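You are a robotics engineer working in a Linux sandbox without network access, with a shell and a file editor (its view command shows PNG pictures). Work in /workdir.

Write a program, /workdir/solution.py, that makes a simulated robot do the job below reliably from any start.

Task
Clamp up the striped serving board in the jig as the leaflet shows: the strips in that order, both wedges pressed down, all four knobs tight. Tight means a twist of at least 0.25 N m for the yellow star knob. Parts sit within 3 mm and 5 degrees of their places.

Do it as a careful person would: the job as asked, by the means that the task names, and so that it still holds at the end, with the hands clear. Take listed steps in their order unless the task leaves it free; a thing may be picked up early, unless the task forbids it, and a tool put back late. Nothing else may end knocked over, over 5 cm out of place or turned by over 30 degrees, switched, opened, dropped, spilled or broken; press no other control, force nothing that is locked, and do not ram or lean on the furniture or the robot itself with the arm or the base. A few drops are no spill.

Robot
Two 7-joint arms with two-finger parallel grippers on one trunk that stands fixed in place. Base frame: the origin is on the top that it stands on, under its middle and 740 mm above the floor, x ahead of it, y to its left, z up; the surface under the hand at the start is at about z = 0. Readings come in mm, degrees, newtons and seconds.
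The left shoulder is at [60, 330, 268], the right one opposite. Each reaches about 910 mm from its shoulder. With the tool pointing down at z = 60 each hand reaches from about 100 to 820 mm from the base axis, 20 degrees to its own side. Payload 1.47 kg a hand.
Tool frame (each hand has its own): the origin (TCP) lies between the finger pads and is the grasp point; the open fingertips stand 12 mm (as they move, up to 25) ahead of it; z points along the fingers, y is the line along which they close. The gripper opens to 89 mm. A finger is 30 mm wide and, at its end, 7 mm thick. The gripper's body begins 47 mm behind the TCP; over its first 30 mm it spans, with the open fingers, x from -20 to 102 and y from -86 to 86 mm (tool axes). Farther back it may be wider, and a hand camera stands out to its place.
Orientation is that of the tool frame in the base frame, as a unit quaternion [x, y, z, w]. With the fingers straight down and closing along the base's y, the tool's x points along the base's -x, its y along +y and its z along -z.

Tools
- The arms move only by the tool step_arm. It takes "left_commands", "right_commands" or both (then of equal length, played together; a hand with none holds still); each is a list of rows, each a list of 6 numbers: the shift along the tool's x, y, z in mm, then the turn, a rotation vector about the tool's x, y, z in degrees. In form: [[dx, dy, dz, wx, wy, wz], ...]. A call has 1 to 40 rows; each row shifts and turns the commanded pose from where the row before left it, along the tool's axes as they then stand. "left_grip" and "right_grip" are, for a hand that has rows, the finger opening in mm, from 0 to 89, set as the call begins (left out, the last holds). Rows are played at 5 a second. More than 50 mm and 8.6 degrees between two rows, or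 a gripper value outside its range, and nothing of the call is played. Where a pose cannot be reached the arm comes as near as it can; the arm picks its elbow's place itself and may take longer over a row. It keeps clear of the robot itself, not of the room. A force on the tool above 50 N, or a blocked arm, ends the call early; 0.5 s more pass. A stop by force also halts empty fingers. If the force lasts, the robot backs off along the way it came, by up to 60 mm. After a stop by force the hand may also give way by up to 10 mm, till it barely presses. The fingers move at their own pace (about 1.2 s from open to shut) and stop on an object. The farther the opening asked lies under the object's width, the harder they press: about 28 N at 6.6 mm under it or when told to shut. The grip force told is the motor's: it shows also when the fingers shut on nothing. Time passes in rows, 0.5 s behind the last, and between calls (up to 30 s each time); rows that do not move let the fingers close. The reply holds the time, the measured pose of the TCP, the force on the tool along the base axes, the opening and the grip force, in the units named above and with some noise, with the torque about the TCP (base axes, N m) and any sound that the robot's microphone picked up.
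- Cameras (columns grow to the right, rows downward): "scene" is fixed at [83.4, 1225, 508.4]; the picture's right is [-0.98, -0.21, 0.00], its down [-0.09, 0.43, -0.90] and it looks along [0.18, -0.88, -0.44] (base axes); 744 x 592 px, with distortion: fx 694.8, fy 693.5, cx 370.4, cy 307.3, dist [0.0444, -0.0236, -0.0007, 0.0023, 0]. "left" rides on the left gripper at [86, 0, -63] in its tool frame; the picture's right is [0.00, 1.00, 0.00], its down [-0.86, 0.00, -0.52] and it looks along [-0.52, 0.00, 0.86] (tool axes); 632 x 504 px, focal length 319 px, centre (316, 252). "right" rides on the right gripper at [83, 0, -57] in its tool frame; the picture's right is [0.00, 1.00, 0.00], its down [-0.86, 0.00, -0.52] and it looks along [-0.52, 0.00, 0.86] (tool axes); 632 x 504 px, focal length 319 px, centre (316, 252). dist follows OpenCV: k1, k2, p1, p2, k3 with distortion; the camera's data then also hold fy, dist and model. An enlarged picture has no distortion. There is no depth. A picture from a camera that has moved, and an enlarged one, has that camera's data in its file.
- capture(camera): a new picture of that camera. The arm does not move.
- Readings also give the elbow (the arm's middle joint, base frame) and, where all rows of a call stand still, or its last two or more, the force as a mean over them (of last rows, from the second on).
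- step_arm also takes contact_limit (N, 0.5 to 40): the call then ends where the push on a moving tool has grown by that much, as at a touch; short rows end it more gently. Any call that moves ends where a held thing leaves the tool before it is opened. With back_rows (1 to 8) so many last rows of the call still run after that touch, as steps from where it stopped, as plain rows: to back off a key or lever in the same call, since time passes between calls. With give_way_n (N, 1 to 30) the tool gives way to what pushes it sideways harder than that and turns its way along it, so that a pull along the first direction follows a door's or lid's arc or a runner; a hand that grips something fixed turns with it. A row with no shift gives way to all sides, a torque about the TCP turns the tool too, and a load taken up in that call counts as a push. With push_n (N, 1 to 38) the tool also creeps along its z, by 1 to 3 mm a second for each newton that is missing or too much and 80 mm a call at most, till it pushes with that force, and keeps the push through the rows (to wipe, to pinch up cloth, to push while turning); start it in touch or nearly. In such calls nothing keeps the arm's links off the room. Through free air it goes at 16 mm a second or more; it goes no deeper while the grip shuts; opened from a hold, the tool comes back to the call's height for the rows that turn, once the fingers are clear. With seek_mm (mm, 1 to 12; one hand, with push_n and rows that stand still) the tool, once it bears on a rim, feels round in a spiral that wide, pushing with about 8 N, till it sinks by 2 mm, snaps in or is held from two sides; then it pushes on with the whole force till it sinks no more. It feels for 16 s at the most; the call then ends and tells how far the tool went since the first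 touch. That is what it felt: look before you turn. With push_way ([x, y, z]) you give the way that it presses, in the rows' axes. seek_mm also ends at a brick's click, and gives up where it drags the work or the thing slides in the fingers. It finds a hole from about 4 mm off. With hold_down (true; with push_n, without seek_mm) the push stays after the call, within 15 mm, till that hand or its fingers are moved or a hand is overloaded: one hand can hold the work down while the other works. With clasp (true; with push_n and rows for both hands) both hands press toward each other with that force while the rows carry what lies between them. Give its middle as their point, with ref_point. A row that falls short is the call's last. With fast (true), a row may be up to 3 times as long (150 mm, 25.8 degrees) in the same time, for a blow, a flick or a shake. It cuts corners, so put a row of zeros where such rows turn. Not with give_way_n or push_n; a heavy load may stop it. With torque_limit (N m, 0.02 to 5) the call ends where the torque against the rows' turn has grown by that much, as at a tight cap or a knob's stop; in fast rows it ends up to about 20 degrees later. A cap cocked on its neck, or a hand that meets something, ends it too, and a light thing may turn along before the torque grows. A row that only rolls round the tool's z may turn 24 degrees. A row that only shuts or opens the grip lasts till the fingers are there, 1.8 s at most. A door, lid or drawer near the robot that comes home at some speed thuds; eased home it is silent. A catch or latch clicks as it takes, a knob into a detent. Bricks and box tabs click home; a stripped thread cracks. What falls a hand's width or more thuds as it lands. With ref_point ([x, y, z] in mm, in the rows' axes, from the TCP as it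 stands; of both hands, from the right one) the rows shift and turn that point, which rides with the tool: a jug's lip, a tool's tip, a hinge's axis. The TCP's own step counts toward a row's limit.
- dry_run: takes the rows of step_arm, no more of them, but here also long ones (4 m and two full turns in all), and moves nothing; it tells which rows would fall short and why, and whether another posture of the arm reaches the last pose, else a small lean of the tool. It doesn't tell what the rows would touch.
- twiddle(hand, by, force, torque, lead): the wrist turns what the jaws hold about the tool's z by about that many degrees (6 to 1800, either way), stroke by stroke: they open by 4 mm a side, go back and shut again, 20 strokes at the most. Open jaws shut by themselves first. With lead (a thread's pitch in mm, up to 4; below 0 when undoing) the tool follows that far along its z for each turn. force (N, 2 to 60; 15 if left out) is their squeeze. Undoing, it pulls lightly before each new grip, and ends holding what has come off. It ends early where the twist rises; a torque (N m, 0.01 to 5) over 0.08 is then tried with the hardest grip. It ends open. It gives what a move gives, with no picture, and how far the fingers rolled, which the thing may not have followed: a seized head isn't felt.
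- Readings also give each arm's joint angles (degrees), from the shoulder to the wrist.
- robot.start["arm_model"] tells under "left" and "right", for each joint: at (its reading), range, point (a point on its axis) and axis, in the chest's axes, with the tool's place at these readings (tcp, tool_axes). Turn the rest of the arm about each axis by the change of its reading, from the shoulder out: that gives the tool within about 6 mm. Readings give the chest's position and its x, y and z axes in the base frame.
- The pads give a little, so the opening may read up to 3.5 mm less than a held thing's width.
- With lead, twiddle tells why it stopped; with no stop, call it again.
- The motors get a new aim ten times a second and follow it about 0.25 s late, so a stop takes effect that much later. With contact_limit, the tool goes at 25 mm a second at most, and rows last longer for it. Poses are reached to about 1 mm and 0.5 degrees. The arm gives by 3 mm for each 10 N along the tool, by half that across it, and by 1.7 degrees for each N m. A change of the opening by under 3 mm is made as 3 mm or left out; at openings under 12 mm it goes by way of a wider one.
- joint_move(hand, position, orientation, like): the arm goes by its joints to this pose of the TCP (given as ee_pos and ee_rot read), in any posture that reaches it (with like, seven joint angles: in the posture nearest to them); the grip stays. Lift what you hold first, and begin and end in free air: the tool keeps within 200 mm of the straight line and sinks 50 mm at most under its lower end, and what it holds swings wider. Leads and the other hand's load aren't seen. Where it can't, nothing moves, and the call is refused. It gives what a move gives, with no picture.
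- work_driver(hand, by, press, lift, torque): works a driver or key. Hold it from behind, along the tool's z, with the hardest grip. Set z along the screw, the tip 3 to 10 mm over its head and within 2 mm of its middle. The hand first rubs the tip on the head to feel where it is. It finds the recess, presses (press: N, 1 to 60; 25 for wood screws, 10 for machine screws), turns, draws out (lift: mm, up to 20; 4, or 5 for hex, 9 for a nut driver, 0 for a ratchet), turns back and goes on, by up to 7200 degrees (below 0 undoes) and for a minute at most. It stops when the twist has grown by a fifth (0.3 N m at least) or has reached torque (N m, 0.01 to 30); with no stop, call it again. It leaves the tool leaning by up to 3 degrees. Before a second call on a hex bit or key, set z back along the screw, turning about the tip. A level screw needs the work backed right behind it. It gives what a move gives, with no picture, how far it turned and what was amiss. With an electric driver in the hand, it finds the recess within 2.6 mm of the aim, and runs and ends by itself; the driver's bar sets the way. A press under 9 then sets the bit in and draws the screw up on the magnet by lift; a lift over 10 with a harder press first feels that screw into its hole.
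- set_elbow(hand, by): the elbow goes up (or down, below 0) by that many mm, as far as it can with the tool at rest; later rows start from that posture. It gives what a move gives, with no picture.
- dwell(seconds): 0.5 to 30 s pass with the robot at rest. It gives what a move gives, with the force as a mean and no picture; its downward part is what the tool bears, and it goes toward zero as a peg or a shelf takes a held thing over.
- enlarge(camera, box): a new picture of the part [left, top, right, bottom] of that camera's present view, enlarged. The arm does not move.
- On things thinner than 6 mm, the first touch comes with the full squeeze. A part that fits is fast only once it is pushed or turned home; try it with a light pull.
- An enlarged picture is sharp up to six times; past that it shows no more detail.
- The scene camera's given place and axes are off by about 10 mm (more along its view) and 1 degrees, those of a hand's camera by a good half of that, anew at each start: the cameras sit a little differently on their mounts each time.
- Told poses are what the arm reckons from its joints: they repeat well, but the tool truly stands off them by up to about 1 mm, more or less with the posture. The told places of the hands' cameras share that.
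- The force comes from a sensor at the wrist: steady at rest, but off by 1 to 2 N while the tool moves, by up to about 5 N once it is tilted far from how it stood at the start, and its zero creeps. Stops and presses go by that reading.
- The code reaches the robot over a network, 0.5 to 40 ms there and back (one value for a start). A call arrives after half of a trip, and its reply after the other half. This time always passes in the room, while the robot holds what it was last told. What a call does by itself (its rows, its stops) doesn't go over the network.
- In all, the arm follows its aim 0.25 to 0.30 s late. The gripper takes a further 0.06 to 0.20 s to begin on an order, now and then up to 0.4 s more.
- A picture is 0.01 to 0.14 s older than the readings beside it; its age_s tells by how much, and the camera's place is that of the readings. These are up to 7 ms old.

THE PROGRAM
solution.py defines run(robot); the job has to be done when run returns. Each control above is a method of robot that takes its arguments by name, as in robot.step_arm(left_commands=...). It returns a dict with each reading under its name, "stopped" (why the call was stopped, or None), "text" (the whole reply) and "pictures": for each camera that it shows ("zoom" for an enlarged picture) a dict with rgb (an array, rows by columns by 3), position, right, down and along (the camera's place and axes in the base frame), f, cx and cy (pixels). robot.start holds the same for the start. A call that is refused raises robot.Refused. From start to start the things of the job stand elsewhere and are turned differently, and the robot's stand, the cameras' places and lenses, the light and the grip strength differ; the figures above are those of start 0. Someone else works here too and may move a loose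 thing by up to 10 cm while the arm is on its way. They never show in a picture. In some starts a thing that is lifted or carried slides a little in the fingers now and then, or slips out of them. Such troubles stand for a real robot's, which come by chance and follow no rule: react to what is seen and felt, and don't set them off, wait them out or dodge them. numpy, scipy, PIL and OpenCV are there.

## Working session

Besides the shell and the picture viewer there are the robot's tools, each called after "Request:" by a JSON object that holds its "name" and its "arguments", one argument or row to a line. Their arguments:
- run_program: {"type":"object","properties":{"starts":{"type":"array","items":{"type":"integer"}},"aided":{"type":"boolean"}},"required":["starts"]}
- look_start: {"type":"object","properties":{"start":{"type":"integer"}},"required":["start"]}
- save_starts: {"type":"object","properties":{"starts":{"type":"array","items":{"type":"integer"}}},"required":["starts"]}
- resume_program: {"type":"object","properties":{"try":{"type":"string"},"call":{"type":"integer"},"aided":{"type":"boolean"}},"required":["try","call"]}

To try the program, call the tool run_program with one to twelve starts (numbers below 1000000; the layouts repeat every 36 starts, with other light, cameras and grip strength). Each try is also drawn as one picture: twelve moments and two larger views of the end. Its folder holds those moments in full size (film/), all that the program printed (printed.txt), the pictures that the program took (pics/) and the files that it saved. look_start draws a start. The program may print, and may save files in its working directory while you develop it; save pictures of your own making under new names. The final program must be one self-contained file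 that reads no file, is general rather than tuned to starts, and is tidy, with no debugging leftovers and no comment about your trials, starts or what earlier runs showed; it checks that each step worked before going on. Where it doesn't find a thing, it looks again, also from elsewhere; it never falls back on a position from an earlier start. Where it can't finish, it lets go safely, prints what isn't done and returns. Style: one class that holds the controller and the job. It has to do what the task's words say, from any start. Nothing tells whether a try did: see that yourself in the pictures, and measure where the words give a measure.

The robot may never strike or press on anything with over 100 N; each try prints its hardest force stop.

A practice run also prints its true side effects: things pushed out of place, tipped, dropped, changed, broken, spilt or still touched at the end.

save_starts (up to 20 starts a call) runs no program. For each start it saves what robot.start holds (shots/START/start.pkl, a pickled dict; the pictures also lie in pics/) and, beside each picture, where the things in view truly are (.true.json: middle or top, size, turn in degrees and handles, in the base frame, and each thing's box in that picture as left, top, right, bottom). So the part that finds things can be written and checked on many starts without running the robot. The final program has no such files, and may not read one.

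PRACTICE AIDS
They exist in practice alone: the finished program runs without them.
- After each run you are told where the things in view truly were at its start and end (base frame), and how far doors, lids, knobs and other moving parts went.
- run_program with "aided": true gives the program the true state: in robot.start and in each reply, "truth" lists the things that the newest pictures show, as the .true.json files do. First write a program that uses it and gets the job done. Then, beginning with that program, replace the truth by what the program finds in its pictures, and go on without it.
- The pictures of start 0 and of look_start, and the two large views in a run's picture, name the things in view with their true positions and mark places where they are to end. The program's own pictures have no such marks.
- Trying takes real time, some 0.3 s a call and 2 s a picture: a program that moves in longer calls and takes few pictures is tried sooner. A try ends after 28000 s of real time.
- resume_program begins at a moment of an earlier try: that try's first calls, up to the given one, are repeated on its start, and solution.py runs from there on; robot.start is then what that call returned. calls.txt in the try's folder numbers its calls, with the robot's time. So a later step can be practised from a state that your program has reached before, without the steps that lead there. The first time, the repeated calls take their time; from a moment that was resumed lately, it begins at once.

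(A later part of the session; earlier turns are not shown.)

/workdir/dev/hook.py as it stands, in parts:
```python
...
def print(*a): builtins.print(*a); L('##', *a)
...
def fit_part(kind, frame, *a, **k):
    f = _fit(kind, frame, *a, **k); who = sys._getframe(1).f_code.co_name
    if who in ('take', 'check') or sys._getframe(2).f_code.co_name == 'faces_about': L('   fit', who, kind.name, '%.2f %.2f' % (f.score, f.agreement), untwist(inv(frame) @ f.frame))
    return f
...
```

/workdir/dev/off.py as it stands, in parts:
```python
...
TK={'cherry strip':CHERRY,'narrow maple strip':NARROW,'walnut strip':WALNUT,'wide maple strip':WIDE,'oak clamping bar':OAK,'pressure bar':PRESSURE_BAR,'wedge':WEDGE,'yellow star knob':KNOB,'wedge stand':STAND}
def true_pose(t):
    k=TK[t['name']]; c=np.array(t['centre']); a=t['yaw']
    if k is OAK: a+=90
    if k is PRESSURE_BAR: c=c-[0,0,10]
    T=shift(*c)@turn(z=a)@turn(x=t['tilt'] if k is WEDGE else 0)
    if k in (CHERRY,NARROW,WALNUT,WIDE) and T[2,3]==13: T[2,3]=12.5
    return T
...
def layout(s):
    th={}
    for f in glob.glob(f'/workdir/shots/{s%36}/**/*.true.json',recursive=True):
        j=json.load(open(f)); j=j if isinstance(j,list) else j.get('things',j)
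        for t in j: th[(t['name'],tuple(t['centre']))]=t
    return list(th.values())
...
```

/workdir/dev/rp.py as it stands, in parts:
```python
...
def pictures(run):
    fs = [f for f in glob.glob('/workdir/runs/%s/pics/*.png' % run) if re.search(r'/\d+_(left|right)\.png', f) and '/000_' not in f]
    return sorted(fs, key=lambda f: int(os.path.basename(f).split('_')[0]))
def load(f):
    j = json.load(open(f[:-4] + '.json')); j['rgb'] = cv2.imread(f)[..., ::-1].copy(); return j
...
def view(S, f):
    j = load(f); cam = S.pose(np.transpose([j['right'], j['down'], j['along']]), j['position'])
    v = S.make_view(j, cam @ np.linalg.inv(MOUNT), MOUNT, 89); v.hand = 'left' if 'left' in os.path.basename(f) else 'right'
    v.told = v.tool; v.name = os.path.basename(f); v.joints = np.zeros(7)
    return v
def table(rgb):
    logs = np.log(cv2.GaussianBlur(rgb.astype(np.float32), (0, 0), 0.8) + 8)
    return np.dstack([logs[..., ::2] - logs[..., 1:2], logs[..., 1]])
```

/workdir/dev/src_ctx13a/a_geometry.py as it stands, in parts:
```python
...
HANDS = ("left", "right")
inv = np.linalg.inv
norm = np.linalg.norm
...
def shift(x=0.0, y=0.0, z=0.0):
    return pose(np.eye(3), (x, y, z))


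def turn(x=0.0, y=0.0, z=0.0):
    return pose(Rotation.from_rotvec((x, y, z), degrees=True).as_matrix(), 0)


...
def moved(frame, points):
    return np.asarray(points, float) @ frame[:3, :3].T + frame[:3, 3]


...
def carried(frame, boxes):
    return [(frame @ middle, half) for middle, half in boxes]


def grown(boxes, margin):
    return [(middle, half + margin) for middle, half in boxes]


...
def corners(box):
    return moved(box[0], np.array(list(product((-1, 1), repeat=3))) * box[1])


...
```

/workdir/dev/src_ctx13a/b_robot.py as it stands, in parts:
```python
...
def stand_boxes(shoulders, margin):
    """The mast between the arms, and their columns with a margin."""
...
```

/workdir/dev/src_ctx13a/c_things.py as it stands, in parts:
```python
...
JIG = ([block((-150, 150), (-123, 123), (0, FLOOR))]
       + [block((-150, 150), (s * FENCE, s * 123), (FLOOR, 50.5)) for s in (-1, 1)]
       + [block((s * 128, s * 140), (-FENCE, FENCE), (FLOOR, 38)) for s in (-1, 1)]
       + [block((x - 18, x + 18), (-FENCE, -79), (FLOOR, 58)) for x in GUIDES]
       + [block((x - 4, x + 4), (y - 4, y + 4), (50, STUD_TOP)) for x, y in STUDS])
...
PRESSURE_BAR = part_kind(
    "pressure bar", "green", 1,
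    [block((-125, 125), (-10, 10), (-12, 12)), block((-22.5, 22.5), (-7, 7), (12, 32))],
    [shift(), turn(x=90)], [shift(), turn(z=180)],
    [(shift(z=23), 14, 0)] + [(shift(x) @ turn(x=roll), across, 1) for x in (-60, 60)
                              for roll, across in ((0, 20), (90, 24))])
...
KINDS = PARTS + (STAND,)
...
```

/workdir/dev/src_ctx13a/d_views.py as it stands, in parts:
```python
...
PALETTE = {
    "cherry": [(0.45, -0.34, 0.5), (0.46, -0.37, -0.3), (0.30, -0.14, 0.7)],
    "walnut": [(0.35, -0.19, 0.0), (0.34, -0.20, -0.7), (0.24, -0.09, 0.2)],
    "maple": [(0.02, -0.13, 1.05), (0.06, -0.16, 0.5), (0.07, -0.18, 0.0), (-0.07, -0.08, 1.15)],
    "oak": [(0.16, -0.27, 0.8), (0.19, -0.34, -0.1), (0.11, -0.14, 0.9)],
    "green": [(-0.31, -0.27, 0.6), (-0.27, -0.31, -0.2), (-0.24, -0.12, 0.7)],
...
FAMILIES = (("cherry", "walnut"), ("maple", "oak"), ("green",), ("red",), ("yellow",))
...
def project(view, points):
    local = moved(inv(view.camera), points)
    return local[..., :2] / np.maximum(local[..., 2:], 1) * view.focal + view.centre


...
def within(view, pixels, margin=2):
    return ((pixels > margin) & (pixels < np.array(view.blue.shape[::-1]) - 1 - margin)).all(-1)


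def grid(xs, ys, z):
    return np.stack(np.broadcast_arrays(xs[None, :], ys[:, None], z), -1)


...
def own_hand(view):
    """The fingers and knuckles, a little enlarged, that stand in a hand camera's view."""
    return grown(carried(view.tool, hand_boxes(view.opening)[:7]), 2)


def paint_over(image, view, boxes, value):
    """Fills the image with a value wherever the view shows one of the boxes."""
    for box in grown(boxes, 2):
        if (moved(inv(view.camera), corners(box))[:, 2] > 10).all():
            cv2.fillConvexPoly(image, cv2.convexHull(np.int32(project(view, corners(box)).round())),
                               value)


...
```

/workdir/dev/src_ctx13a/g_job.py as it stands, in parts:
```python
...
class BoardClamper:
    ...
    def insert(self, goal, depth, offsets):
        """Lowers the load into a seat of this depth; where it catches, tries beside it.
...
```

Request:
{"name": "save_starts", "arguments": {
  "starts": [1080,1081,1082,1083,1084,1085,1086,1087,1088,1089,1090,1091,1092,1093,1094,1095,1096,1097,1098,1099]
}}

```text
shots/1080: start.pkl, pics/000_scene.true.json, pics/000_right.true.json, pics/000_left.true.json
shots/1081: start.pkl, pics/000_scene.true.json, pics/000_right.true.json, pics/000_left.true.json
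shots/1082: start.pkl, pics/000_scene.true.json, pics/000_right.true.json, pics/000_left.true.json
shots/1083: start.pkl, pics/000_scene.true.json, pics/000_right.true.json, pics/000_left.true.json
shots/1084: start.pkl, pics/000_scene.true.json, pics/000_right.true.json, pics/000_left.true.json
shots/1085: start.pkl, pics/000_scene.true.json, pics/000_right.true.json, pics/000_left.true.json
shots/1086: start.pkl, pics/000_scene.true.json, pics/000_right.true.json, pics/000_left.true.json
shots/1087: start.pkl, pics/000_scene.true.json, pics/000_right.true.json, pics/000_left.true.json
shots/1088: start.pkl, pics/000_scene.true.json, pics/000_right.true.json, pics/000_left.true.json
shots/1089: start.pkl, pics/000_scene.true.json, pics/000_right.true.json, pics/000_left.true.json
shots/1090: start.pkl, pics/000_scene.true.json, pics/000_right.true.json, pics/000_left.true.json
shots/1091: start.pkl, pics/000_scene.true.json, pics/000_right.true.json, pics/000_left.true.json
shots/1092: start.pkl, pics/000_scene.true.json, pics/000_right.true.json, pics/000_left.true.json
shots/1093: start.pkl, pics/000_scene.true.json, pics/000_right.true.json, pics/000_left.true.json
shots/1094: start.pkl, pics/000_scene.true.json, pics/000_right.true.json, pics/000_left.true.json
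shots/1095: start.pkl, pics/000_scene.true.json, pics/000_right.true.json, pics/000_left.true.json
shots/1096: start.pkl, pics/000_scene.true.json, pics/000_right.true.json, pics/000_left.true.json
shots/1097: start.pkl, pics/000_scene.true.json, pics/000_right.true.json, pics/000_left.true.json
shots/1098: start.pkl, pics/000_scene.true.json, pics/000_right.true.json, pics/000_left.true.json
shots/1099: start.pkl, pics/000_scene.true.json, pics/000_right.true.json, pics/000_left.true.json
```

Request:
{"name": "save_starts", "arguments": {
  "starts": [1100,1101,1102,1103,1104,1105,1106,1107,1108,1109,1110,1111,1112,1113,1114,1115,1116,1117,1118,1119]
}}

```text
shots/1100: start.pkl, pics/000_scene.true.json, pics/000_right.true.json, pics/000_left.true.json
shots/1101: start.pkl, pics/000_scene.true.json, pics/000_right.true.json, pics/000_left.true.json
shots/1102: start.pkl, pics/000_scene.true.json, pics/000_right.true.json, pics/000_left.true.json
shots/1103: start.pkl, pics/000_scene.true.json, pics/000_right.true.json, pics/000_left.true.json
shots/1104: start.pkl, pics/000_scene.true.json, pics/000_right.true.json, pics/000_left.true.json
shots/1105: start.pkl, pics/000_scene.true.json, pics/000_right.true.json, pics/000_left.true.json
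shots/1106: start.pkl, pics/000_scene.true.json, pics/000_right.true.json, pics/000_left.true.json
shots/1107: start.pkl, pics/000_scene.true.json, pics/000_right.true.json, pics/000_left.true.json
shots/1108: start.pkl, pics/000_scene.true.json, pics/000_right.true.json, pics/000_left.true.json
shots/1109: start.pkl, pics/000_scene.true.json, pics/000_right.true.json, pics/000_left.true.json
shots/1110: start.pkl, pics/000_scene.true.json, pics/000_right.true.json, pics/000_left.true.json
shots/1111: start.pkl, pics/000_scene.true.json, pics/000_right.true.json, pics/000_left.true.json
shots/1112: start.pkl, pics/000_scene.true.json, pics/000_right.true.json, pics/000_left.true.json
shots/1113: start.pkl, pics/000_scene.true.json, pics/000_right.true.json, pics/000_left.true.json
shots/1114: start.pkl, pics/000_scene.true.json, pics/000_right.true.json, pics/000_left.true.json
shots/1115: start.pkl, pics/000_scene.true.json, pics/000_right.true.json, pics/000_left.true.json
shots/1116: start.pkl, pics/000_scene.true.json, pics/000_right.true.json, pics/000_left.true.json
shots/1117: start.pkl, pics/000_scene.true.json, pics/000_right.true.json, pics/000_left.true.json
shots/1118: start.pkl, pics/000_scene.true.json, pics/000_right.true.json, pics/000_left.true.json
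shots/1119: start.pkl, pics/000_scene.true.json, pics/000_right.true.json, pics/000_left.true.json
```

Request:
{"name": "save_starts", "arguments": {
  "starts": [1120,1121,1122,1123,1124,1125,1126,1127,1128,1129,1130,1131,1132,1133,1134,1135,1136,1137,1138,1139]
}}

```text
shots/1120: start.pkl, pics/000_scene.true.json, pics/000_right.true.json, pics/000_left.true.json
shots/1121: start.pkl, pics/000_scene.true.json, pics/000_right.true.json, pics/000_left.true.json
shots/1122: start.pkl, pics/000_scene.true.json, pics/000_right.true.json, pics/000_left.true.json
shots/1123: start.pkl, pics/000_scene.true.json, pics/000_right.true.json, pics/000_left.true.json
shots/1124: start.pkl, pics/000_scene.true.json, pics/000_right.true.json, pics/000_left.true.json
shots/1125: start.pkl, pics/000_scene.true.json, pics/000_right.true.json, pics/000_left.true.json
shots/1126: start.pkl, pics/000_scene.true.json, pics/000_right.true.json, pics/000_left.true.json
shots/1127: start.pkl, pics/000_scene.true.json, pics/000_right.true.json, pics/000_left.true.json
shots/1128: start.pkl, pics/000_scene.true.json, pics/000_right.true.json, pics/000_left.true.json
shots/1129: start.pkl, pics/000_scene.true.json, pics/000_right.true.json, pics/000_left.true.json
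shots/1130: start.pkl, pics/000_scene.true.json, pics/000_right.true.json, pics/000_left.true.json
shots/1131: start.pkl, pics/000_scene.true.json, pics/000_right.true.json, pics/000_left.true.json
shots/1132: start.pkl, pics/000_scene.true.json, pics/000_right.true.json, pics/000_left.true.json
shots/1133: start.pkl, pics/000_scene.true.json, pics/000_right.true.json, pics/000_left.true.json
shots/1134: start.pkl, pics/000_scene.true.json, pics/000_right.true.json, pics/000_left.true.json
shots/1135: start.pkl, pics/000_scene.true.json, pics/000_right.true.json, pics/000_left.true.json
shots/1136: start.pkl, pics/000_scene.true.json, pics/000_right.true.json, pics/000_left.true.json
shots/1137: start.pkl, pics/000_scene.true.json, pics/000_right.true.json, pics/000_left.true.json
shots/1138: start.pkl, pics/000_scene.true.json, pics/000_right.true.json, pics/000_left.true.json
shots/1139: start.pkl, pics/000_scene.true.json, pics/000_right.true.json, pics/000_left.true.json
```

```bash
cd /workdir; cat dev/off.py; ls runs | tr '\n' ' '; df -h . | tail -1
```

```text
"""offline helpers: exec the source pieces, load saved views"""
import glob,pickle,sys,time,numpy as np
np.set_printoptions(suppress=True,precision=2,linewidth=170)
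SRC=''.join(open(f).read() for f in sorted(glob.glob('/workdir/src/[a-z]_*.py')))
exec(compile(SRC,'solution_src','exec'),globals())
TK={'cherry strip':CHERRY,'narrow maple strip':NARROW,'walnut strip':WALNUT,'wide maple strip':WIDE,'oak clamping bar':OAK,'pressure bar':PRESSURE_BAR,'wedge':WEDGE,'yellow star knob':KNOB,'wedge stand':STAND}
def true_pose(t):
    k=TK[t['name']]; c=np.array(t['centre']); a=t['yaw']
    if k is OAK: a+=90
    if k is PRESSURE_BAR: c=c-[0,0,10]
    T=shift(*c)@turn(z=a)@turn(x=t['tilt'] if k is WEDGE else 0)
    if k in (CHERRY,NARROW,WALNUT,WIDE) and T[2,3]==13: T[2,3]=12.5
    return T
def truth_of(V):
    th={}
    for v in V:
        for t in v['truth'] or []: th[(t['name'],tuple(t['centre']))]=t
    return list(th.values())
STARTS=(4,6,11,13,15,16,24,27,32,34)
def load(s): return pickle.load(open(f'/workdir/runs/008_start{s}/views.pkl','rb'))
def calibrated(s):
    """views with mounts fitted on all of a start's pictures"""
    C=pickle.load(open('/workdir/dev/mounts.pkl','rb')); V=load(s); out=[]; jig=None
    for h in HANDS:
        vs=[make_view(v['pic'],v['tool'],C[s,h],v['opening']) for v in V if v['hand']==h]
        jig,m,n=fit_screws(vs,C[s,h,'jig'],C[s,h],6)
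        for w,v in zip(vs,[v for v in V if v['hand']==h]): w.tag=v['tag']; w.hand=h
        out+=vs
    return out,jig,truth_of(V)
import json
def layout(s):
    th={}
    for f in glob.glob(f'/workdir/shots/{s%36}/**/*.true.json',recursive=True):
        j=json.load(open(f)); j=j if isinstance(j,list) else j.get('things',j)
        for t in j: th[(t['name'],tuple(t['centre']))]=t
    return list(th.values())
def draw(v,fits,scale=2,covers=[]):
    im=cv2.resize(v.rgb[...,::-1],None,fx=scale,fy=scale,interpolation=cv2.INTER_CUBIC)
    for k,T in fits:
        p,n,_=silhouette(k,T,v,box_planes(own_hand(v)+covers))
        for u in (project(v,p)+.5)*scale-.5: cv2.circle(im,tuple(int(round(x*16)) for x in u),16,(255,255,0),-1,cv2.LINE_AA,4)
    return im
002_start1 004_start0 005_start0 006_start0 007_start0 008_start11 008_start13 008_start15 008_start16 008_start24 008_start27 008_start32 008_start34 008_start4 008_start6 009_start0 010_start0 011_start0 012_start0 013_start0 014_start1 014_start2 014_start3 014_start5 014_start7 014_start8 015_start0 016_start0 016_start1 017_start0 018_start0 019_start1 019_start2 019_start3 019_start5 019_start7 019_start8 020_start0 021_start15 022_start15 023_start0 023_start16 023_start21 023_start24 023_start25 023_start3 023_start34 023_start6 024_start11 024_start13 024_start20 024_start21 024_start24 024_start3 024_start34 024_start4 025_start3 026_start16 027_start34 028_start0 028_start1 029_start1 029_start13 029_start2 029_start3 029_start34 029_start5 029_start7 029_start8 030_start13 031_start13 032_start10 032_start12 032_start14 032_start15 032_start17 032_start18 032_start19 032_start9 033_start0 033_start15 033_start22 034_start0 034_start15 034_start22 035_start0 035_start15 035_start22 036_start0 036_start22 036_start4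 037_start15 037_start22 037_start23 037_start26 037_start27 037_start28 037_start29 037_start30 038_start15 038_start21 038_start27 038_start3 038_start31 038_start32 038_start33 038_start34 038_start35 038_start6 039_start27 039_start3 039_start39 039_start4 039_start42 039_start6 040_start48 040_start57 040_start61 040_start70 040_start75 040_start78 041_start100 041_start101 041_start102 041_start103 041_start104 041_start105 041_start106 041_start107 041_start108 041_start109 041_start110 041_start111 042_start109 043_start112 043_start113 043_start140 043_start145 044_start120 044_start121 044_start122 044_start123 044_start124 044_start125 044_start126 044_start127 044_start128 044_start129 044_start130 044_start131 /dev/vda        252G   20G   62G  24% /
```

```bash
cd /workdir; cat > dev/colset.py <<'E'
"""Labelled colour samples from start shots and survey pictures."""
exec(open('/workdir/dev/off.py').read())
import rp, os, types
S = types.SimpleNamespace(**globals())
SH = stand_boxes([np.array((60, 330, 268.)), np.array((60, -330, 268.))], 0)
def hull(v, pts): return cv2.convexHull(np.int32(project(v, pts).round()))
def samples(v, things, rng):
    H, W = v.blue.shape; blur = cv2.GaussianBlur(v.rgb.astype(np.float32), (0, 0), 0.8); sh = rp.table(v.rgb)
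    upper = sh[:2 * len(sh) // 3:4, ::4].reshape(-1, 3)
    parts = [(TK[t['name']], true_pose(t)) for t in things if t['name'] in TK and not (t['name'] == 'wedge' and t['centre'][2] > 12)]
    parts = [(k, T) for k, T in parts if (moved(inv(v.camera), moved(T, k.points))[:, 2] > 40).all()]
    jt = [t for t in things if t['name'] == 'clamping jig']; jig = shift(*jt[0]['centre'][:2]) @ turn(z=jt[0]['yaw'])
    free = np.ones((H, W), np.uint8); paint_over(free, v, grown(own_hand(v), 6) + grown(SH, 10), 0)
    tab = np.zeros((H, W), np.uint8); g = grid(np.arange(100, 560, 4.), np.arange(-560, 560, 4.) + jig[1, 3], 0.).reshape(-1, 3)
    g = g[(abs(moved(inv(jig), g)[:, :2]) > (190, 165)).any(1)]; p = project(v, g); p = np.int32(p[within(v, p) & (moved(inv(v.camera), g)[:, 2] > 40)]); tab[p[:, 1], p[:, 0]] = 1
    paint_over(tab, v, grown([b for k, T in parts for b in carried(T, k.boxes)] + carried(jig, JIG), 12), 0); tab &= free
    if tab.sum() < 300: return None
    t = np.median(sh[tab > 0], 0); odd = np.float32(np.minimum(norm((sh - t) * (1, 1, .25), axis=2), .3))
    out = [('table', blur[tab > 0][rng.permutation(tab.sum())[:150]], None)]
    for i, (k, T) in enumerate(parts):
        m = np.zeros((H, W), np.uint8); pts = moved(T, corners(k.boxes[0]) if k is PRESSURE_BAR else k.points); cv2.fillConvexPoly(m, hull(v, pts), 1)
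        f = free.copy(); d = norm(T[:3, 3] - v.camera[:3, 3])
        if d > 650 or v.camera[2, 3] / d < .55: continue
        paint_over(f, v, grown(carried(jig, JIG), 5) + [b for j, (q, U) in enumerate(parts) if j != i and norm((U - v.camera)[:2, 3]) < norm((T - v.camera)[:2, 3]) for b in carried(U, q.boxes)], 0)
        ins = np.argwhere(m & f); rin = np.argwhere(cv2.dilate(m, np.ones((9, 9), np.uint8)) & ~m & f)
        if len(ins) < 150 or len(rin) < 60: continue
        ins, rin = ins[::1 + len(ins) // 500], rin[::1 + len(rin) // 500]; R = int(10 * v.focal / d) + 3
        at = lambda q, s: odd[np.clip(q[:, 0] + s[0], 0, H - 1), np.clip(q[:, 1] + s[1], 0, W - 1)].mean()
        sc, s = max((at(ins, s) - at(rin, s) - 1e-4 * norm(s), s) for s in product(range(-R, R + 1), repeat=2))
        if sc < .08: continue
        q = np.argwhere(cv2.erode(m & f, np.ones((5, 5), np.uint8))) + s; q = q[(q >= 0).all(1) & (q < (H, W)).all(1)]
        if len(q) > 40: q = q[rng.permutation(len(q))[:120]]; out.append((k.name, blur[q[:, 0], q[:, 1]], (T[:2, 3], q)))
    for name, pts in (('fence', np.array([(x, y, 50.) for x in np.r_[-75:-15:5, 20:80:5] for y in (-108, 108)])), ('floor', grid(np.arange(-70, 71, 20.), np.arange(-40, 41, 20.), 28.).reshape(-1, 3))):
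        p = project(v, moved(jig, pts)); p = np.int32(p[within(v, p)]); p = p[free[p[:, 1], p[:, 0]] > 0]
        if len(p) > 10 and v.camera[2, 3] / norm(jig[:3, 3] - v.camera[:3, 3]) > .7: out.append((name, blur[p[:, 1], p[:, 0]], None))
    return dict(true_table=t, upper=upper[::5].copy(), items=out)
if __name__ == '__main__':
    rng = np.random.default_rng(0); D = []; half = int(sys.argv[1])
    for d in sorted(glob.glob('/workdir/shots/*'))[half::2]:
        s = int(d.split('/')[-1]); th = layout(s)
        for h in HANDS:
            f = f'{d}/pics/000_{h}.png'; own = json.load(open(f[:-4] + '.true.json'))['things']
            th2 = list({(t['name'], tuple(t['centre'])): t for t in own + [t for t in th if t['name'] == 'clamping jig']}.values())
            r = samples(rp.view(S, f), th2, rng)
            if r: D.append(dict(r, start=s, hand=h, file=f))
    for d in sorted(glob.glob('/workdir/runs/04[0134]_start*'))[half::2]:
        s = int(d.split('start')[-1])
        for f in rp.pictures(d.split('/')[-1])[:23]:
            v = rp.view(S, f); r = samples(v, layout(s), rng)
            if r: D.append(dict(r, start=s, hand=v.hand, file=f))
    pickle.dump(D, open('/tmp/col%d.pkl' % half, 'wb')); print(len(D))
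E
python3 - <<'E'
import json
for a,b in ((1000,28),(1008,0),(1044,0)):
    A=json.load(open(f'/workdir/shots/{a}/pics/000_scene.true.json'))['things'];B=json.load(open(f'/workdir/shots/{b}/pics/000_scene.true.json'))['things']
    print([t['centre'] for t in A[:4]],[t['centre'] for t in B[:4]])
E
cd dev; export OMP_NUM_THREADS=1; time (python3 colset.py 0 & python3 colset.py 1; wait)
```

```text
[[426.0, -32.0, 40.0], [318.0, 258.0, 13.0], [377.0, -227.0, 13.0], [347.0, 168.0, 13.0]] [[426.0, -32.0, 40.0], [318.0, 259.0, 13.0], [377.0, -227.0, 13.0], [347.0, 168.0, 13.0]]
[[387.0, 200.0, 40.0], [368.0, 503.0, 13.0], [416.0, 11.0, 13.0], [483.0, 406.0, 13.0]] [[387.0, 200.0, 40.0], [368.0, 503.0, 13.0], [416.0, 10.0, 13.0], [483.0, 406.0, 13.0]]
[[387.0, 200.0, 40.0], [368.0, 503.0, 13.0], [416.0, 11.0, 13.0], [483.0, 406.0, 13.0]] [[387.0, 200.0, 40.0], [368.0, 503.0, 13.0], [416.0, 10.0, 13.0], [483.0, 406.0, 13.0]]Traceback (most recent call last):
  File "/workdir/dev/colset.py", line 44, in <module>
    r = samples(rp.view(S, f), th2, rng)
  File "/workdir/dev/colset.py", line 19, in samples
    out = [('table', blur[tab > 0][rng.permutation(tab.sum())[:150]], None)]
                     ~~~~~~~~~~~~~^^^^^^^^^^^^^^^^^^^^^^^^^^^^^^^^^^
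IndexError: arrays used as indices must be of integer (or boolean) type
Traceback (most recent call last):
  File "/workdir/dev/colset.py", line 44, in <module>
    r = samples(rp.view(S, f), th2, rng)
  File "/workdir/dev/colset.py", line 19, in samples
    out = [('table', blur[tab > 0][rng.permutation(tab.sum())[:150]], None)]
                     ~~~~~~~~~~~~~^^^^^^^^^^^^^^^^^^^^^^^^^^^^^^^^^^
IndexError: arrays used as indices must be of integer (or boolean) type

real	0m1.585s
user	0m2.500s
sys	0m0.380s
```

```bash
cd /workdir/dev; sed -i 's/rng.permutation(tab.sum())/rng.permutation(int(tab.sum()))/' colset.py; export OMP_NUM_THREADS=1; time (python3 colset.py 0 & python3 colset.py 1; wait); python3 -c "import matplotlib; print(matplotlib.__version__)"; python3 -c "import sklearn"
```

```text
538
537
real	1m52.819s
user	3m38.229s
sys	0m0.954s
Traceback (most recent call last):
  File "<string>", line 1, in <module>
    import matplotlib; print(matplotlib.__version__)
    ^^^^^^^^^^^^^^^^^
ModuleNotFoundError: No module named 'matplotlib'
Traceback (most recent call last):
  File "<string>", line 1, in <module>
    import sklearn
ModuleNotFoundError: No module named 'sklearn'
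```

```bash
cd /workdir/dev; cat > colfit.py <<'E'
exec(open('/workdir/dev/off.py').read())
D = pickle.load(open('/tmp/col0.pkl', 'rb')) + pickle.load(open('/tmp/col1.pkl', 'rb'))
COL = {k.name: k.colour for k in KINDS}; COL.update(table='ground', fence='ground', floor='ground')
def shade_of(rgb): l = np.log(rgb + 8); return np.c_[l[:, ::2] - l[:, 1:2], l[:, 1]]
def table_old(upper):
    g = upper[(abs(upper - (0.06, -0.08, 4.35)) < (0.2, 0.2, 0.9)).all(1)]
    if len(g): g = g[g[:, 2] <= np.percentile(g[:, 2], 70)]
    return np.median(g, 0) if len(g) else np.array((0.06, -0.08, 4.35))
def like_old(rgb, t, P=PALETTE):
    s = shade_of(rgb) - t
    odds = {c: 1 / (((((s[:, None] - np.array(p)) / (1, 1, 7)) ** 2).sum(2)).min(1) + .002) ** 3 for c, p in P.items()}
    odds['maple'] = odds['maple'] + odds['ground'] * 9 * (rgb[:, 1] + 8 > 250); tot = sum(odds.values())
    return {c: o / tot for c, o in odds.items()}
FAM = {c: f for f in FAMILIES for c in f}; FAM['ground'] = ('ground',)
def report(fn, show=0, sel=lambda d: True):
    R = {}
    for d in filter(sel, D):
        for name, rgb, where in d['items']:
            L = fn(rgb, d); c = COL[name]
            R.setdefault(name, []).append(((sum(L[x] for x in FAM[c]) > .5).mean(), L[c].mean(), d['file'][9:], max(L, key=lambda x: L[x].mean()), np.median(rgb, 0)))
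    for n, r in R.items():
        a = np.array([x[:2] for x in r]); print('%-20s n %4d  family share<.5: %4.1f%% <.8: %4.1f%%  mean %.3f | own like mean %.2f <.5: %4.1f%%' % (n, len(a), 100 * (a[:, 0] < .5).mean(), 100 * (a[:, 0] < .8).mean(), a[:, 0].mean(), a[:, 1].mean(), 100 * (a[:, 1] < .5).mean()))
        for x in sorted(r, key=lambda x: x[0])[:show]: print('      %.2f %.2f' % x[:2], *x[2:])
    return R
CL = dict(cherry=(0, 90, 255), walnut=(40, 40, 120), maple=(255, 200, 0), oak=(200, 0, 200), green=(0, 160, 0), red=(0, 0, 0), yellow=(0, 210, 210), ground=(150, 150, 150))
def plot(panels, out):
    ims = []
    for (xl, yl, pts) in panels:
        im = np.full((700, 700, 3), 255, np.uint8); P = lambda x, y: (int((x - xl[0]) / (xl[1] - xl[0]) * 700), int(700 - (y - yl[0]) / (yl[1] - yl[0]) * 700))
        for (lo, hi), ax in ((xl, 0), (yl, 1)):
            st = .1 if hi - lo < 2 else .5
            for g in np.arange(np.ceil(lo / st) * st, hi, st):
                a, b = (P(g, yl[0]), P(g, yl[1])) if ax == 0 else (P(xl[0], g), P(xl[1], g)); cv2.line(im, a, b, (225, 225, 225)); cv2.putText(im, '%.1f' % g, (a[0] + 1, a[1] - 3), 0, .35, (0, 0, 0))
        for x, y, c in pts: cv2.circle(im, P(x, y), 1, CL[c], -1)
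        ims.append(im)
    cv2.imwrite(out, np.vstack([np.hstack(ims[i:i + 2]) for i in range(0, len(ims), 2)]))
if __name__ == '__main__':
    T = np.array([d['true_table'] for d in D]); E = np.array([table_old(d['upper']) for d in D]) - T
    print('table pct', np.percentile(T, [0, 1, 10, 50, 90, 99, 100], axis=0).T); print('err', np.percentile(E, [0, 1, 10, 50, 90, 99, 100], axis=0).T)
    report(lambda rgb, d: like_old(rgb, table_old(d['upper'])), 4)
    A = []
    for d in D:
        t = table_old(d['upper'])
        for n, rgb, _ in d['items']:
            for r in rgb[:2]: s = shade_of(r[None])[0]; A.append((*(s - t), s[2], np.log(r[0] + 8), COL[n]))
    plot([((-.5, 1), (-1.2, .4), [(a[0], a[1], a[5]) for a in A]), ((-.5, 1), (3, 5.7), [(a[0], a[4], a[5]) for a in A]),
          ((-1.2, .4), (3, 5.7), [(a[1], a[3], a[5]) for a in A]), ((-.5, 1), (-1.3, 1.7), [(a[0], a[2], a[5]) for a in A])], '/tmp/p.png')
E
python3 colfit.py
```

```text
table pct [[-0.07  0.01  0.05  0.1   0.15  0.26  0.27]
 [-0.39 -0.22 -0.16 -0.11 -0.06 -0.02  0.  ]
 [ 3.66  3.83  4.1   4.36  4.61  4.87  5.05]]
err [[-0.2  -0.06 -0.01  0.    0.01  0.02  0.05]
 [-0.06 -0.04 -0.02 -0.    0.01  0.06  0.29]
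 [-0.76 -0.39 -0.23 -0.07  0.02  0.2   0.54]]
table                n 1075  family share<.5:  0.7% <.8:  6.7%  mean 0.941 | own like mean 0.94 <.5:  0.7%
      0.27 0.26 runs/044_start131/pics/118_right.png oak [112.23  84.25  50.02]
      0.35 0.34 runs/040_start61/pics/120_right.png oak [105.34  80.21  43.91]
      0.39 0.38 runs/044_start131/pics/029_left.png oak [99.03 92.2  60.97]
      0.43 0.43 runs/044_start123/pics/064_left.png oak [92.24 75.02 66.93]
cherry strip         n 1092  family share<.5:  1.4% <.8:  3.7%  mean 0.971 | own like mean 0.89 <.5:  2.9%
      0.00 0.01 runs/044_start124/pics/076_right.png oak [254.35 224.61 141.9 ]
      0.10 0.10 runs/044_start124/pics/129_right.png oak [254.3  189.11 115.9 ]
      0.15 0.14 runs/044_start124/pics/086_right.png oak [254.23 224.3  144.52]
      0.19 0.15 runs/044_start124/pics/091_right.png oak [253.96 221.4  135.99]
walnut strip         n 1002  family share<.5:  0.1% <.8:  1.5%  mean 0.984 | own like mean 0.89 <.5:  3.4%
      0.21 0.24 runs/041_start101/pics/021_left.png ground [14.54  8.48  5.47]
      0.53 0.51 runs/040_start75/pics/050_left.png walnut [36.61 27.55 20.02]
      0.59 0.40 runs/041_start104/pics/111_right.png walnut [30.29 18.18 10.37]
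      0.64 0.65 runs/040_start70/pics/025_left.png walnut [83.92 53.56 38.37]
wide maple strip     n  391  family share<.5:  0.0% <.8:  3.1%  mean 0.971 | own like mean 0.87 <.5:  1.0%
      0.53 0.53 shots/35/pics/000_left.png maple [240.5  204.84 154.86]
      0.56 0.50 runs/040_start75/pics/066_left.png maple [67.23 54.28 43.32]
      0.57 0.57 runs/040_start48/pics/126_right.png maple [225.94 188.15 134.82]
      0.58 0.57 runs/040_start48/pics/129_right.png maple [242.44 210.32 160.33]
narrow maple strip   n 1061  family share<.5:  1.5% <.8:  3.7%  mean 0.965 | own like mean 0.86 <.5:  3.8%
      0.13 0.09 runs/044_start130/pics/105_right.png walnut [132.23  82.53  57.74]
      0.17 0.07 runs/041_start100/pics/099_right.png walnut [58.34 40.57 24.79]
      0.25 0.19 runs/044_start127/pics/085_right.png ground [216.31 223.26 221.58]
      0.28 0.26 runs/040_start48/pics/081_right.png ground [241.97 232.09 195.51]
fence                n  932  family share<.5:  0.2% <.8:  0.4%  mean 0.997 | own like mean 1.00 <.5:  0.2%
      0.23 0.32 runs/044_start121/pics/088_right.png maple [112.01  99.05  87.12]
      0.34 0.37 shots/1088/pics/000_left.png ground [168.37 136.06 112.83]
      0.53 0.57 runs/044_start124/pics/086_right.png ground [210.71 239.66 254.14]
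      0.75 0.76 runs/043_start112/pics/032_left.png ground [54.94 59.08 60.69]
floor                n  933  family share<.5:  1.6% <.8:  2.0%  mean 0.982 | own like mean 0.96 <.5:  1.5%
      0.00 0.19 runs/044_start122/pics/125_right.png maple [224.67 203.18 178.58]
      0.00 0.10 runs/044_start124/pics/076_right.png maple [254.54 254.57 254.42]
      0.00 0.10 runs/044_start124/pics/103_right.png maple [254.67 254.55 254.05]
      0.00 0.30 runs/041_start101/pics/100_right.png maple [149.6  134.96 113.04]
pressure bar         n  524  family share<.5:  1.1% <.8:  3.2%  mean 0.976 | own like mean 0.98 <.5:  1.0%
      0.16 0.27 runs/044_start127/pics/119_right.png maple [65.07 59.93 33.54]
      0.33 0.33 shots/1096/pics/000_left.png green [44.18 34.15 22.36]
      0.42 0.42 shots/1045/pics/000_left.png ground [45.62 47.38 35.15]
      0.44 0.44 runs/044_start129/pics/040_left.png green [76.74 76.75 70.  ]
oak bar              n  824  family share<.5:  0.0% <.8:  0.8%  mean 0.981 | own like mean 0.90 <.5:  3.9%
      0.53 0.36 runs/044_start129/pics/099_right.png ground [53.37 43.11 33.72]
      0.69 0.43 shots/1097/pics/000_left.png oak [81.24 64.5  41.9 ]
      0.71 0.66 shots/1116/pics/000_right.png oak [62.37 40.02 22.73]
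      0.74 0.69 shots/1052/pics/000_right.png oak [89.83 62.65 35.77]
knob                 n  977  family share<.5:  0.8% <.8:  8.3%  mean 0.945 | own like mean 0.94 <.5:  0.8%
      0.08 0.08 runs/043_start112/pics/027_left.png ground [46.94 36.07 26.46]
      0.37 0.37 runs/044_start124/pics/086_right.png maple [252.69 252.08 166.36]
      0.43 0.46 runs/040_start48/pics/117_right.png yellow [236.88 199.13 111.96]
      0.43 0.43 runs/044_start128/pics/083_right.png yellow [56.1  36.5  15.23]
wedge                n  573  family share<.5:  1.9% <.8:  7.9%  mean 0.953 | own like mean 0.95 <.5:  2.1%
      0.00 0.00 shots/1122/pics/000_right.png ground [15.72 11.61  9.53]
      0.03 0.05 runs/044_start124/pics/091_right.png cherry [254.05 163.14 139.42]
      0.14 0.16 runs/044_start124/pics/076_right.png walnut [254.23 169.03 148.88]
      0.18 0.22 runs/041_start110/pics/100_right.png walnut [253.76 159.4  139.14]
wedge stand          n   33  family share<.5:  0.0% <.8: 12.1%  mean 0.897 | own like mean 0.74 <.5: 12.1%
      0.69 0.55 shots/1030/pics/000_right.png oak [64.72 51.54 30.23]
      0.76 0.72 runs/040_start57/pics/117_right.png oak [227.69 174.74 114.23]
      0.77 0.71 runs/044_start129/pics/099_right.png oak [210.39 168.59 112.1 ]
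      0.78 0.76 runs/044_start129/pics/045_left.png oak [187.31 152.76 103.57]
```

View /tmp/p.png

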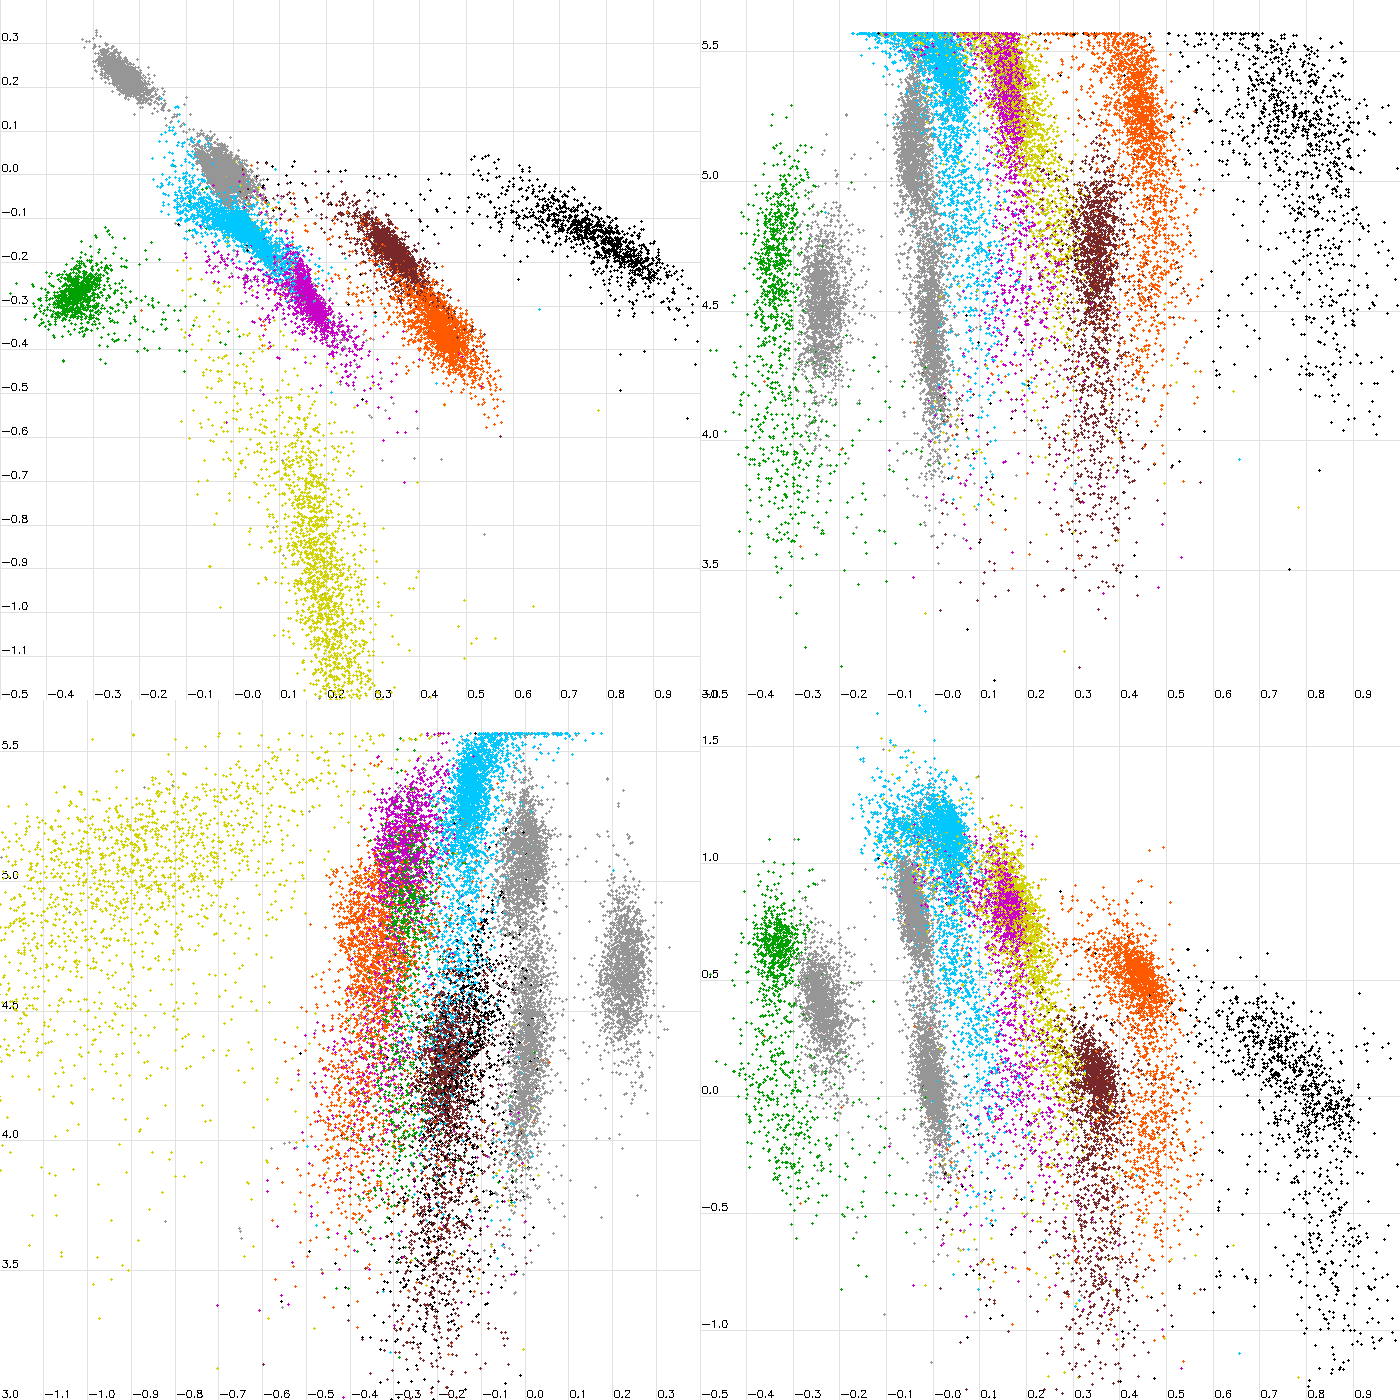

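```bash
cd /workdir; grep -n twiddle runs/044_start129/calls.txt | awk '{printf "%s@%s ", $1,$2}' | sed 's/[0-9]*://g'; echo; grep -c twiddle runs/044_start1*/calls.txt; sed -n '/def stroke_range/,/def round_knob/p' src/g_job.py; python3 - <<'E'
import sys; sys.path.insert(0,'dev')
from rp import *
for run in ('044_start129','044_start122'):
    print(run)
    for f in pictures(run):
        j=json.load(open(f[:-4]+'.json')); n=int(os.path.basename(f).split('_')[0])
        if (run.endswith('129') and n>820) or (run.endswith('122') and 700<n<1150): print(os.path.basename(f)[:-4], np.int32(j['position']), end=' | ')
    print()
E
```

```text
948@1647.0 951@1659.2 954@1680.6 957@1696.0 967@1720.9 989@1762.4 992@1782.1 1002@1810.4 1005@1826.2 1022@1862.8 1032@1886.9 1054@1926.0 1057@1944.2 1067@1973.8 1070@1994.2 1073@2014.4 1076@2029.9 1093@2068.0 1104@2094.7 1126@2136.8 1129@2147.8 1132@2159.8 1135@2180.8 1138@2200.0 1148@2228.8 1151@2249.4 1154@2265.2 1171@2304.8 1174@2322.5 1185@2349.0 1207@2400.1 1210@2422.9 1213@2444.2 1216@2465.8 1219@2487.9 1222@2508.2 1243@2561.0 1246@2580.3 1257@2606.5 1279@2647.3 1282@2659.5 1285@2670.6 1288@2683.2 1291@2694.9 1294@2715.0 1315@2762.9 1318@2784.0 1321@2805.2 1324@2824.6 1327@2836.2 1330@2855.7 1343@2889.8 1346@2901.4 1349@2917.4 1360@2938.6 1363@2954.4 1386@2996.9 1389@3012.9 1399@3036.8 1416@3069.9 1419@3081.6 1422@3097.0 1434@3124.8 1456@3170.1 1466@3194.0 
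runs/044_start120/calls.txt:12
runs/044_start121/calls.txt:15
runs/044_start122/calls.txt:21
runs/044_start123/calls.txt:11
runs/044_start124/calls.txt:20
runs/044_start125/calls.txt:19
runs/044_start126/calls.txt:23
runs/044_start127/calls.txt:0
runs/044_start128/calls.txt:0
runs/044_start129/calls.txt:65
runs/044_start130/calls.txt:24
runs/044_start131/calls.txt:26
    def stroke_range(self, hand, stud):
        """The first tool pose and the angle of the longest stroke that a hand has at a stud."""
        arm = self.arms[hand]
        frames = np.array([shift(*stud) @ downward(yaw) for yaw in range(0, 360, 18)])
        tools = raised(self.jig @ frames, BOARD + 48)
        joints, costs = inverse(arm, tools)
        room = clearance(tools, hand_boxes(54), self.surroundings(hand, SELF_MARGIN))
        free = (costs < 4) & (abs(joints[:, 6]) < 164) & (room > 8)
        order = np.argsort(joints[:, 6] * (arm.axis[6] @ arm.tool[:3, 2]))
        best = max((run[free[run]] for run in np.split(order, np.flatnonzero(~free[order]))), key=len)
        return (frames[best[0]], 36 * ((len(best) - 1) // 2)) if len(best) else (None, 0)

    def roll(self, angle, step=24, **options):
        count = max(int(np.ceil(abs(angle) / step)), 1)
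        return self.play([[0, 0, 0, 0, 0, float(angle / count)]] * count, **options)

    def start_knob(self, stud):
        """Seats a knob on a stud and turns it till a light pull shows that the thread holds."""
        self.fetch(KNOB, shift(*stud, STUD_TOP + 11))
        for x, y in [(0, 0), *ROUND_STUD]:
            first, angle = self.stroke_range(self.hand, stud)
            middle = self.load.held[:3, 3]
            seat = shift(x, y, STUD_TOP + 11) @ first @ shift(*-middle)
            self.travel(raised(self.jig @ seat, 12))
            if self.feel(raised(self.jig @ seat, -10), 4, 16, step=1) < 1.5:
                self.load.held = self.load.held @ shift(z=8) @ turn(y=180)
                raise RuntimeError("the knob is upside down")
            self.roll(angle, 24 if norm(middle[:2]) < 1.5 else 8.2, push_n=5, ref_point=middle.tolist())
            # The first pull may stop just because it takes the push off.
            if not any(self.play([[0, 0, -1, 0, 0, 0]] * 8, contact_limit=4) for _ in range(2)):
                break
            self.hover(raised(inv(self.jig) @ self.tool(), 60))
        else:
            raise RuntimeError("the knob's thread doesn't catch")
        self.grip(self.loads.pop(self.hand).width + 10)
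        self.knobs[stud] = Record(kind=KNOB, frame=self.jig @ shift(*stud, STUD_TOP + 7),
                                  hand=self.hand, turned=angle, offset=np.zeros(3))
        self.placed.append(self.knobs[stud])

    def review_knob(self, stud):
        """Looks at a knob that the fingers missed; unless it is upright on its stud, it counts as lost."""
        knob, views = self.knobs[stud], []
        self.grip(46)
        self.rise(50)
        self.refind_jig()
        while len(views) < 2:
            views.append(self.look_at(moved(knob.frame, KNOB.points), 160, knob, views, True))
        fit = best_fit([(KNOB, frame) for frame in tumbled(knob.frame)], views, self.covers(knob), ASLANT)
        if fit.score < 0.5 or fit.frame[2, 2] < 0.95 or norm((fit.frame - knob.frame)[:2, 3]) > 6:
            self.placed = [part for part in self.placed if part is not knob]
            del self.knobs[stud]

    def round_knob(self, stud, share):
044_start129
828_left [197 371 241] | 853_right [127 232 148] | 861_right [197 126 242] | 896_right [ 73 126  97] | 914_right [364 -14 160] | 917_right [345  97 161] | 922_right [422  64 148] | 931_right [413 179 242] | 974_right [209 102 242] | 1011_left [367 347 241] | 1027_left [366 346 240] | 1030_left [583 347 239] | 1038_left [582 347 239] | 1048_right [305 235 241] | 1052_right [393 276 336] | 1063_right [336 216 241] | 1066_right [545 222 239] | 1077_right [553 218 239] | 1087_left [367 347 240] | 1094_left [366 341 240] | 1097_left [583 348 239] | 1104_left [581 347 240] | 1114_right [307 234 241] | 1119_right [393 275 335] | 1130_right [362 177 240] | 1133_right [547 222 240] | 1150_right [552 217 239] | 1160_left [366 347 241] | 1167_left [363 326 240] | 1171_left [582 347 239] | 1178_left [583 346 239] | 1188_right [304 235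 240] | 1192_right [393 275 335] | 1213_right [346 206 239] | 1216_right [546 222 240] | 1230_right [551 217 240] | 1240_left [367 347 241] | 1250_left [354 303 240] | 1254_left [583 348 239] | 1261_left [582 347 239] | 1272_right [303 235 240] | 1276_right [393 276 336] | 1305_right [308 145 398] | 1314_left [367 346 240] | 1324_left [254 264 240] | 1328_left [583 347 240] | 1335_left [583 348 238] | 1346_right [305 234 240] | 1349_right [392 275 336] | 1378_right [307 144 398] | 1387_left [366 347 240] | 1413_left [272 325 395] | 1416_left [367 346 240] | 1429_left [366 348 240] | 1433_left [582 346 239] | 1444_left [582 348 239] | 1456_right [304 235 240] | 1459_right [393 275 336] | 1470_right [306 235 239] | 1473_right [546 224 239] | 1480_right [550 218 240] | 1490_left [367 347 240] | 1503_left [366 347 240] | 1508_left [583 349 239] | 1516_left [581 349 239] | 1526_right [305 235 240] | 1530_right [393 275 335] | 1538_right [305 233 240] | 1541_right [545 223 240] | 1548_right [549 220 241] | 
044_start122
704_right [412 342 395] | 707_right [507 206 320] | 710_right [349 195 276] | 714_right [406 191 149] | 720_right [406 192  94] | 727_right [515 -37 192] | 745_right [447 -61 315] | 749_right [401 256 277] | 753_right [297 256 148] | 759_right [298 257  94] | 768_right [397 240 394] | 771_right [390 253 277] | 775_right [314 260 149] | 781_right [313 260  94] | 786_right [343 -22 192] | 806_right [411 -35 314] | 809_right [ 400 -370  287] | 813_right [ 498 -357  171] | 822_right [342 -12 215] | 835_right [412 -14 333] | 839_right [124  62 177] | 842_right [186 139 148] | 845_right [212  94 132] | 857_left [  63 -152  170] | 860_left [132 -74 139] | 863_left [127 -84 124] | 870_left [ 112 -171  193] | 880_left [ 479 -121  184] | 892_left [475 -22 343] | 895_left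 [563  -1 173] | 907_right [ 85 149 138] | 923_right [327 103 177] | 927_right [294 190 148] | 930_right [342 191 132] | 936_right [336 107 187] | 948_right [ 382 -121  150] | 960_right [376 -15 350] | 963_right [463  -1 183] | 981_right [ 417 -548  272] | 985_right [ 479 -650  145] | 991_right [ 480 -650   91] | 997_right [ 434 -594  394] | 1000_right [ 381 -421  272] | 1004_right [ 506 -402  145] | 1010_right [ 506 -402   91] | 1015_right [525  57 214] | 1026_right [528 -55 332] | 1031_right [ 402 -527  272] | 1035_right [ 317 -443  145] | 1041_right [ 318 -442   91] | 1047_right [ 373 -488  394] | 1050_right [ 400 -529  272] | 1054_right [ 450 -615  146] | 1060_right [ 451 -615   91] | 1066_right [ 407 -566  395] | 1069_right [ 404 -563  272] | 1073_right [ 345 -477  144] | 1079_right [ 346 -478   91] | 1086_right [ 401 -524  394] | 1089_right [ 400 -529  272] | 1093_right [ 498 -679  146] | 1099_right [ 499 -679   90] | 1105_right [ 455 -593  395] | 1108_right [ 404 -563  271] | 1112_right [ 297 -415  145] | 1118_right [ 296 -414   90] | 1123_right [ 336 -241  214] | 1134_right [331 -92 332] | 1138_right [208  -5 167] | 1141_right [127 -36 140] | 1145_right [185  90 147] | 
```

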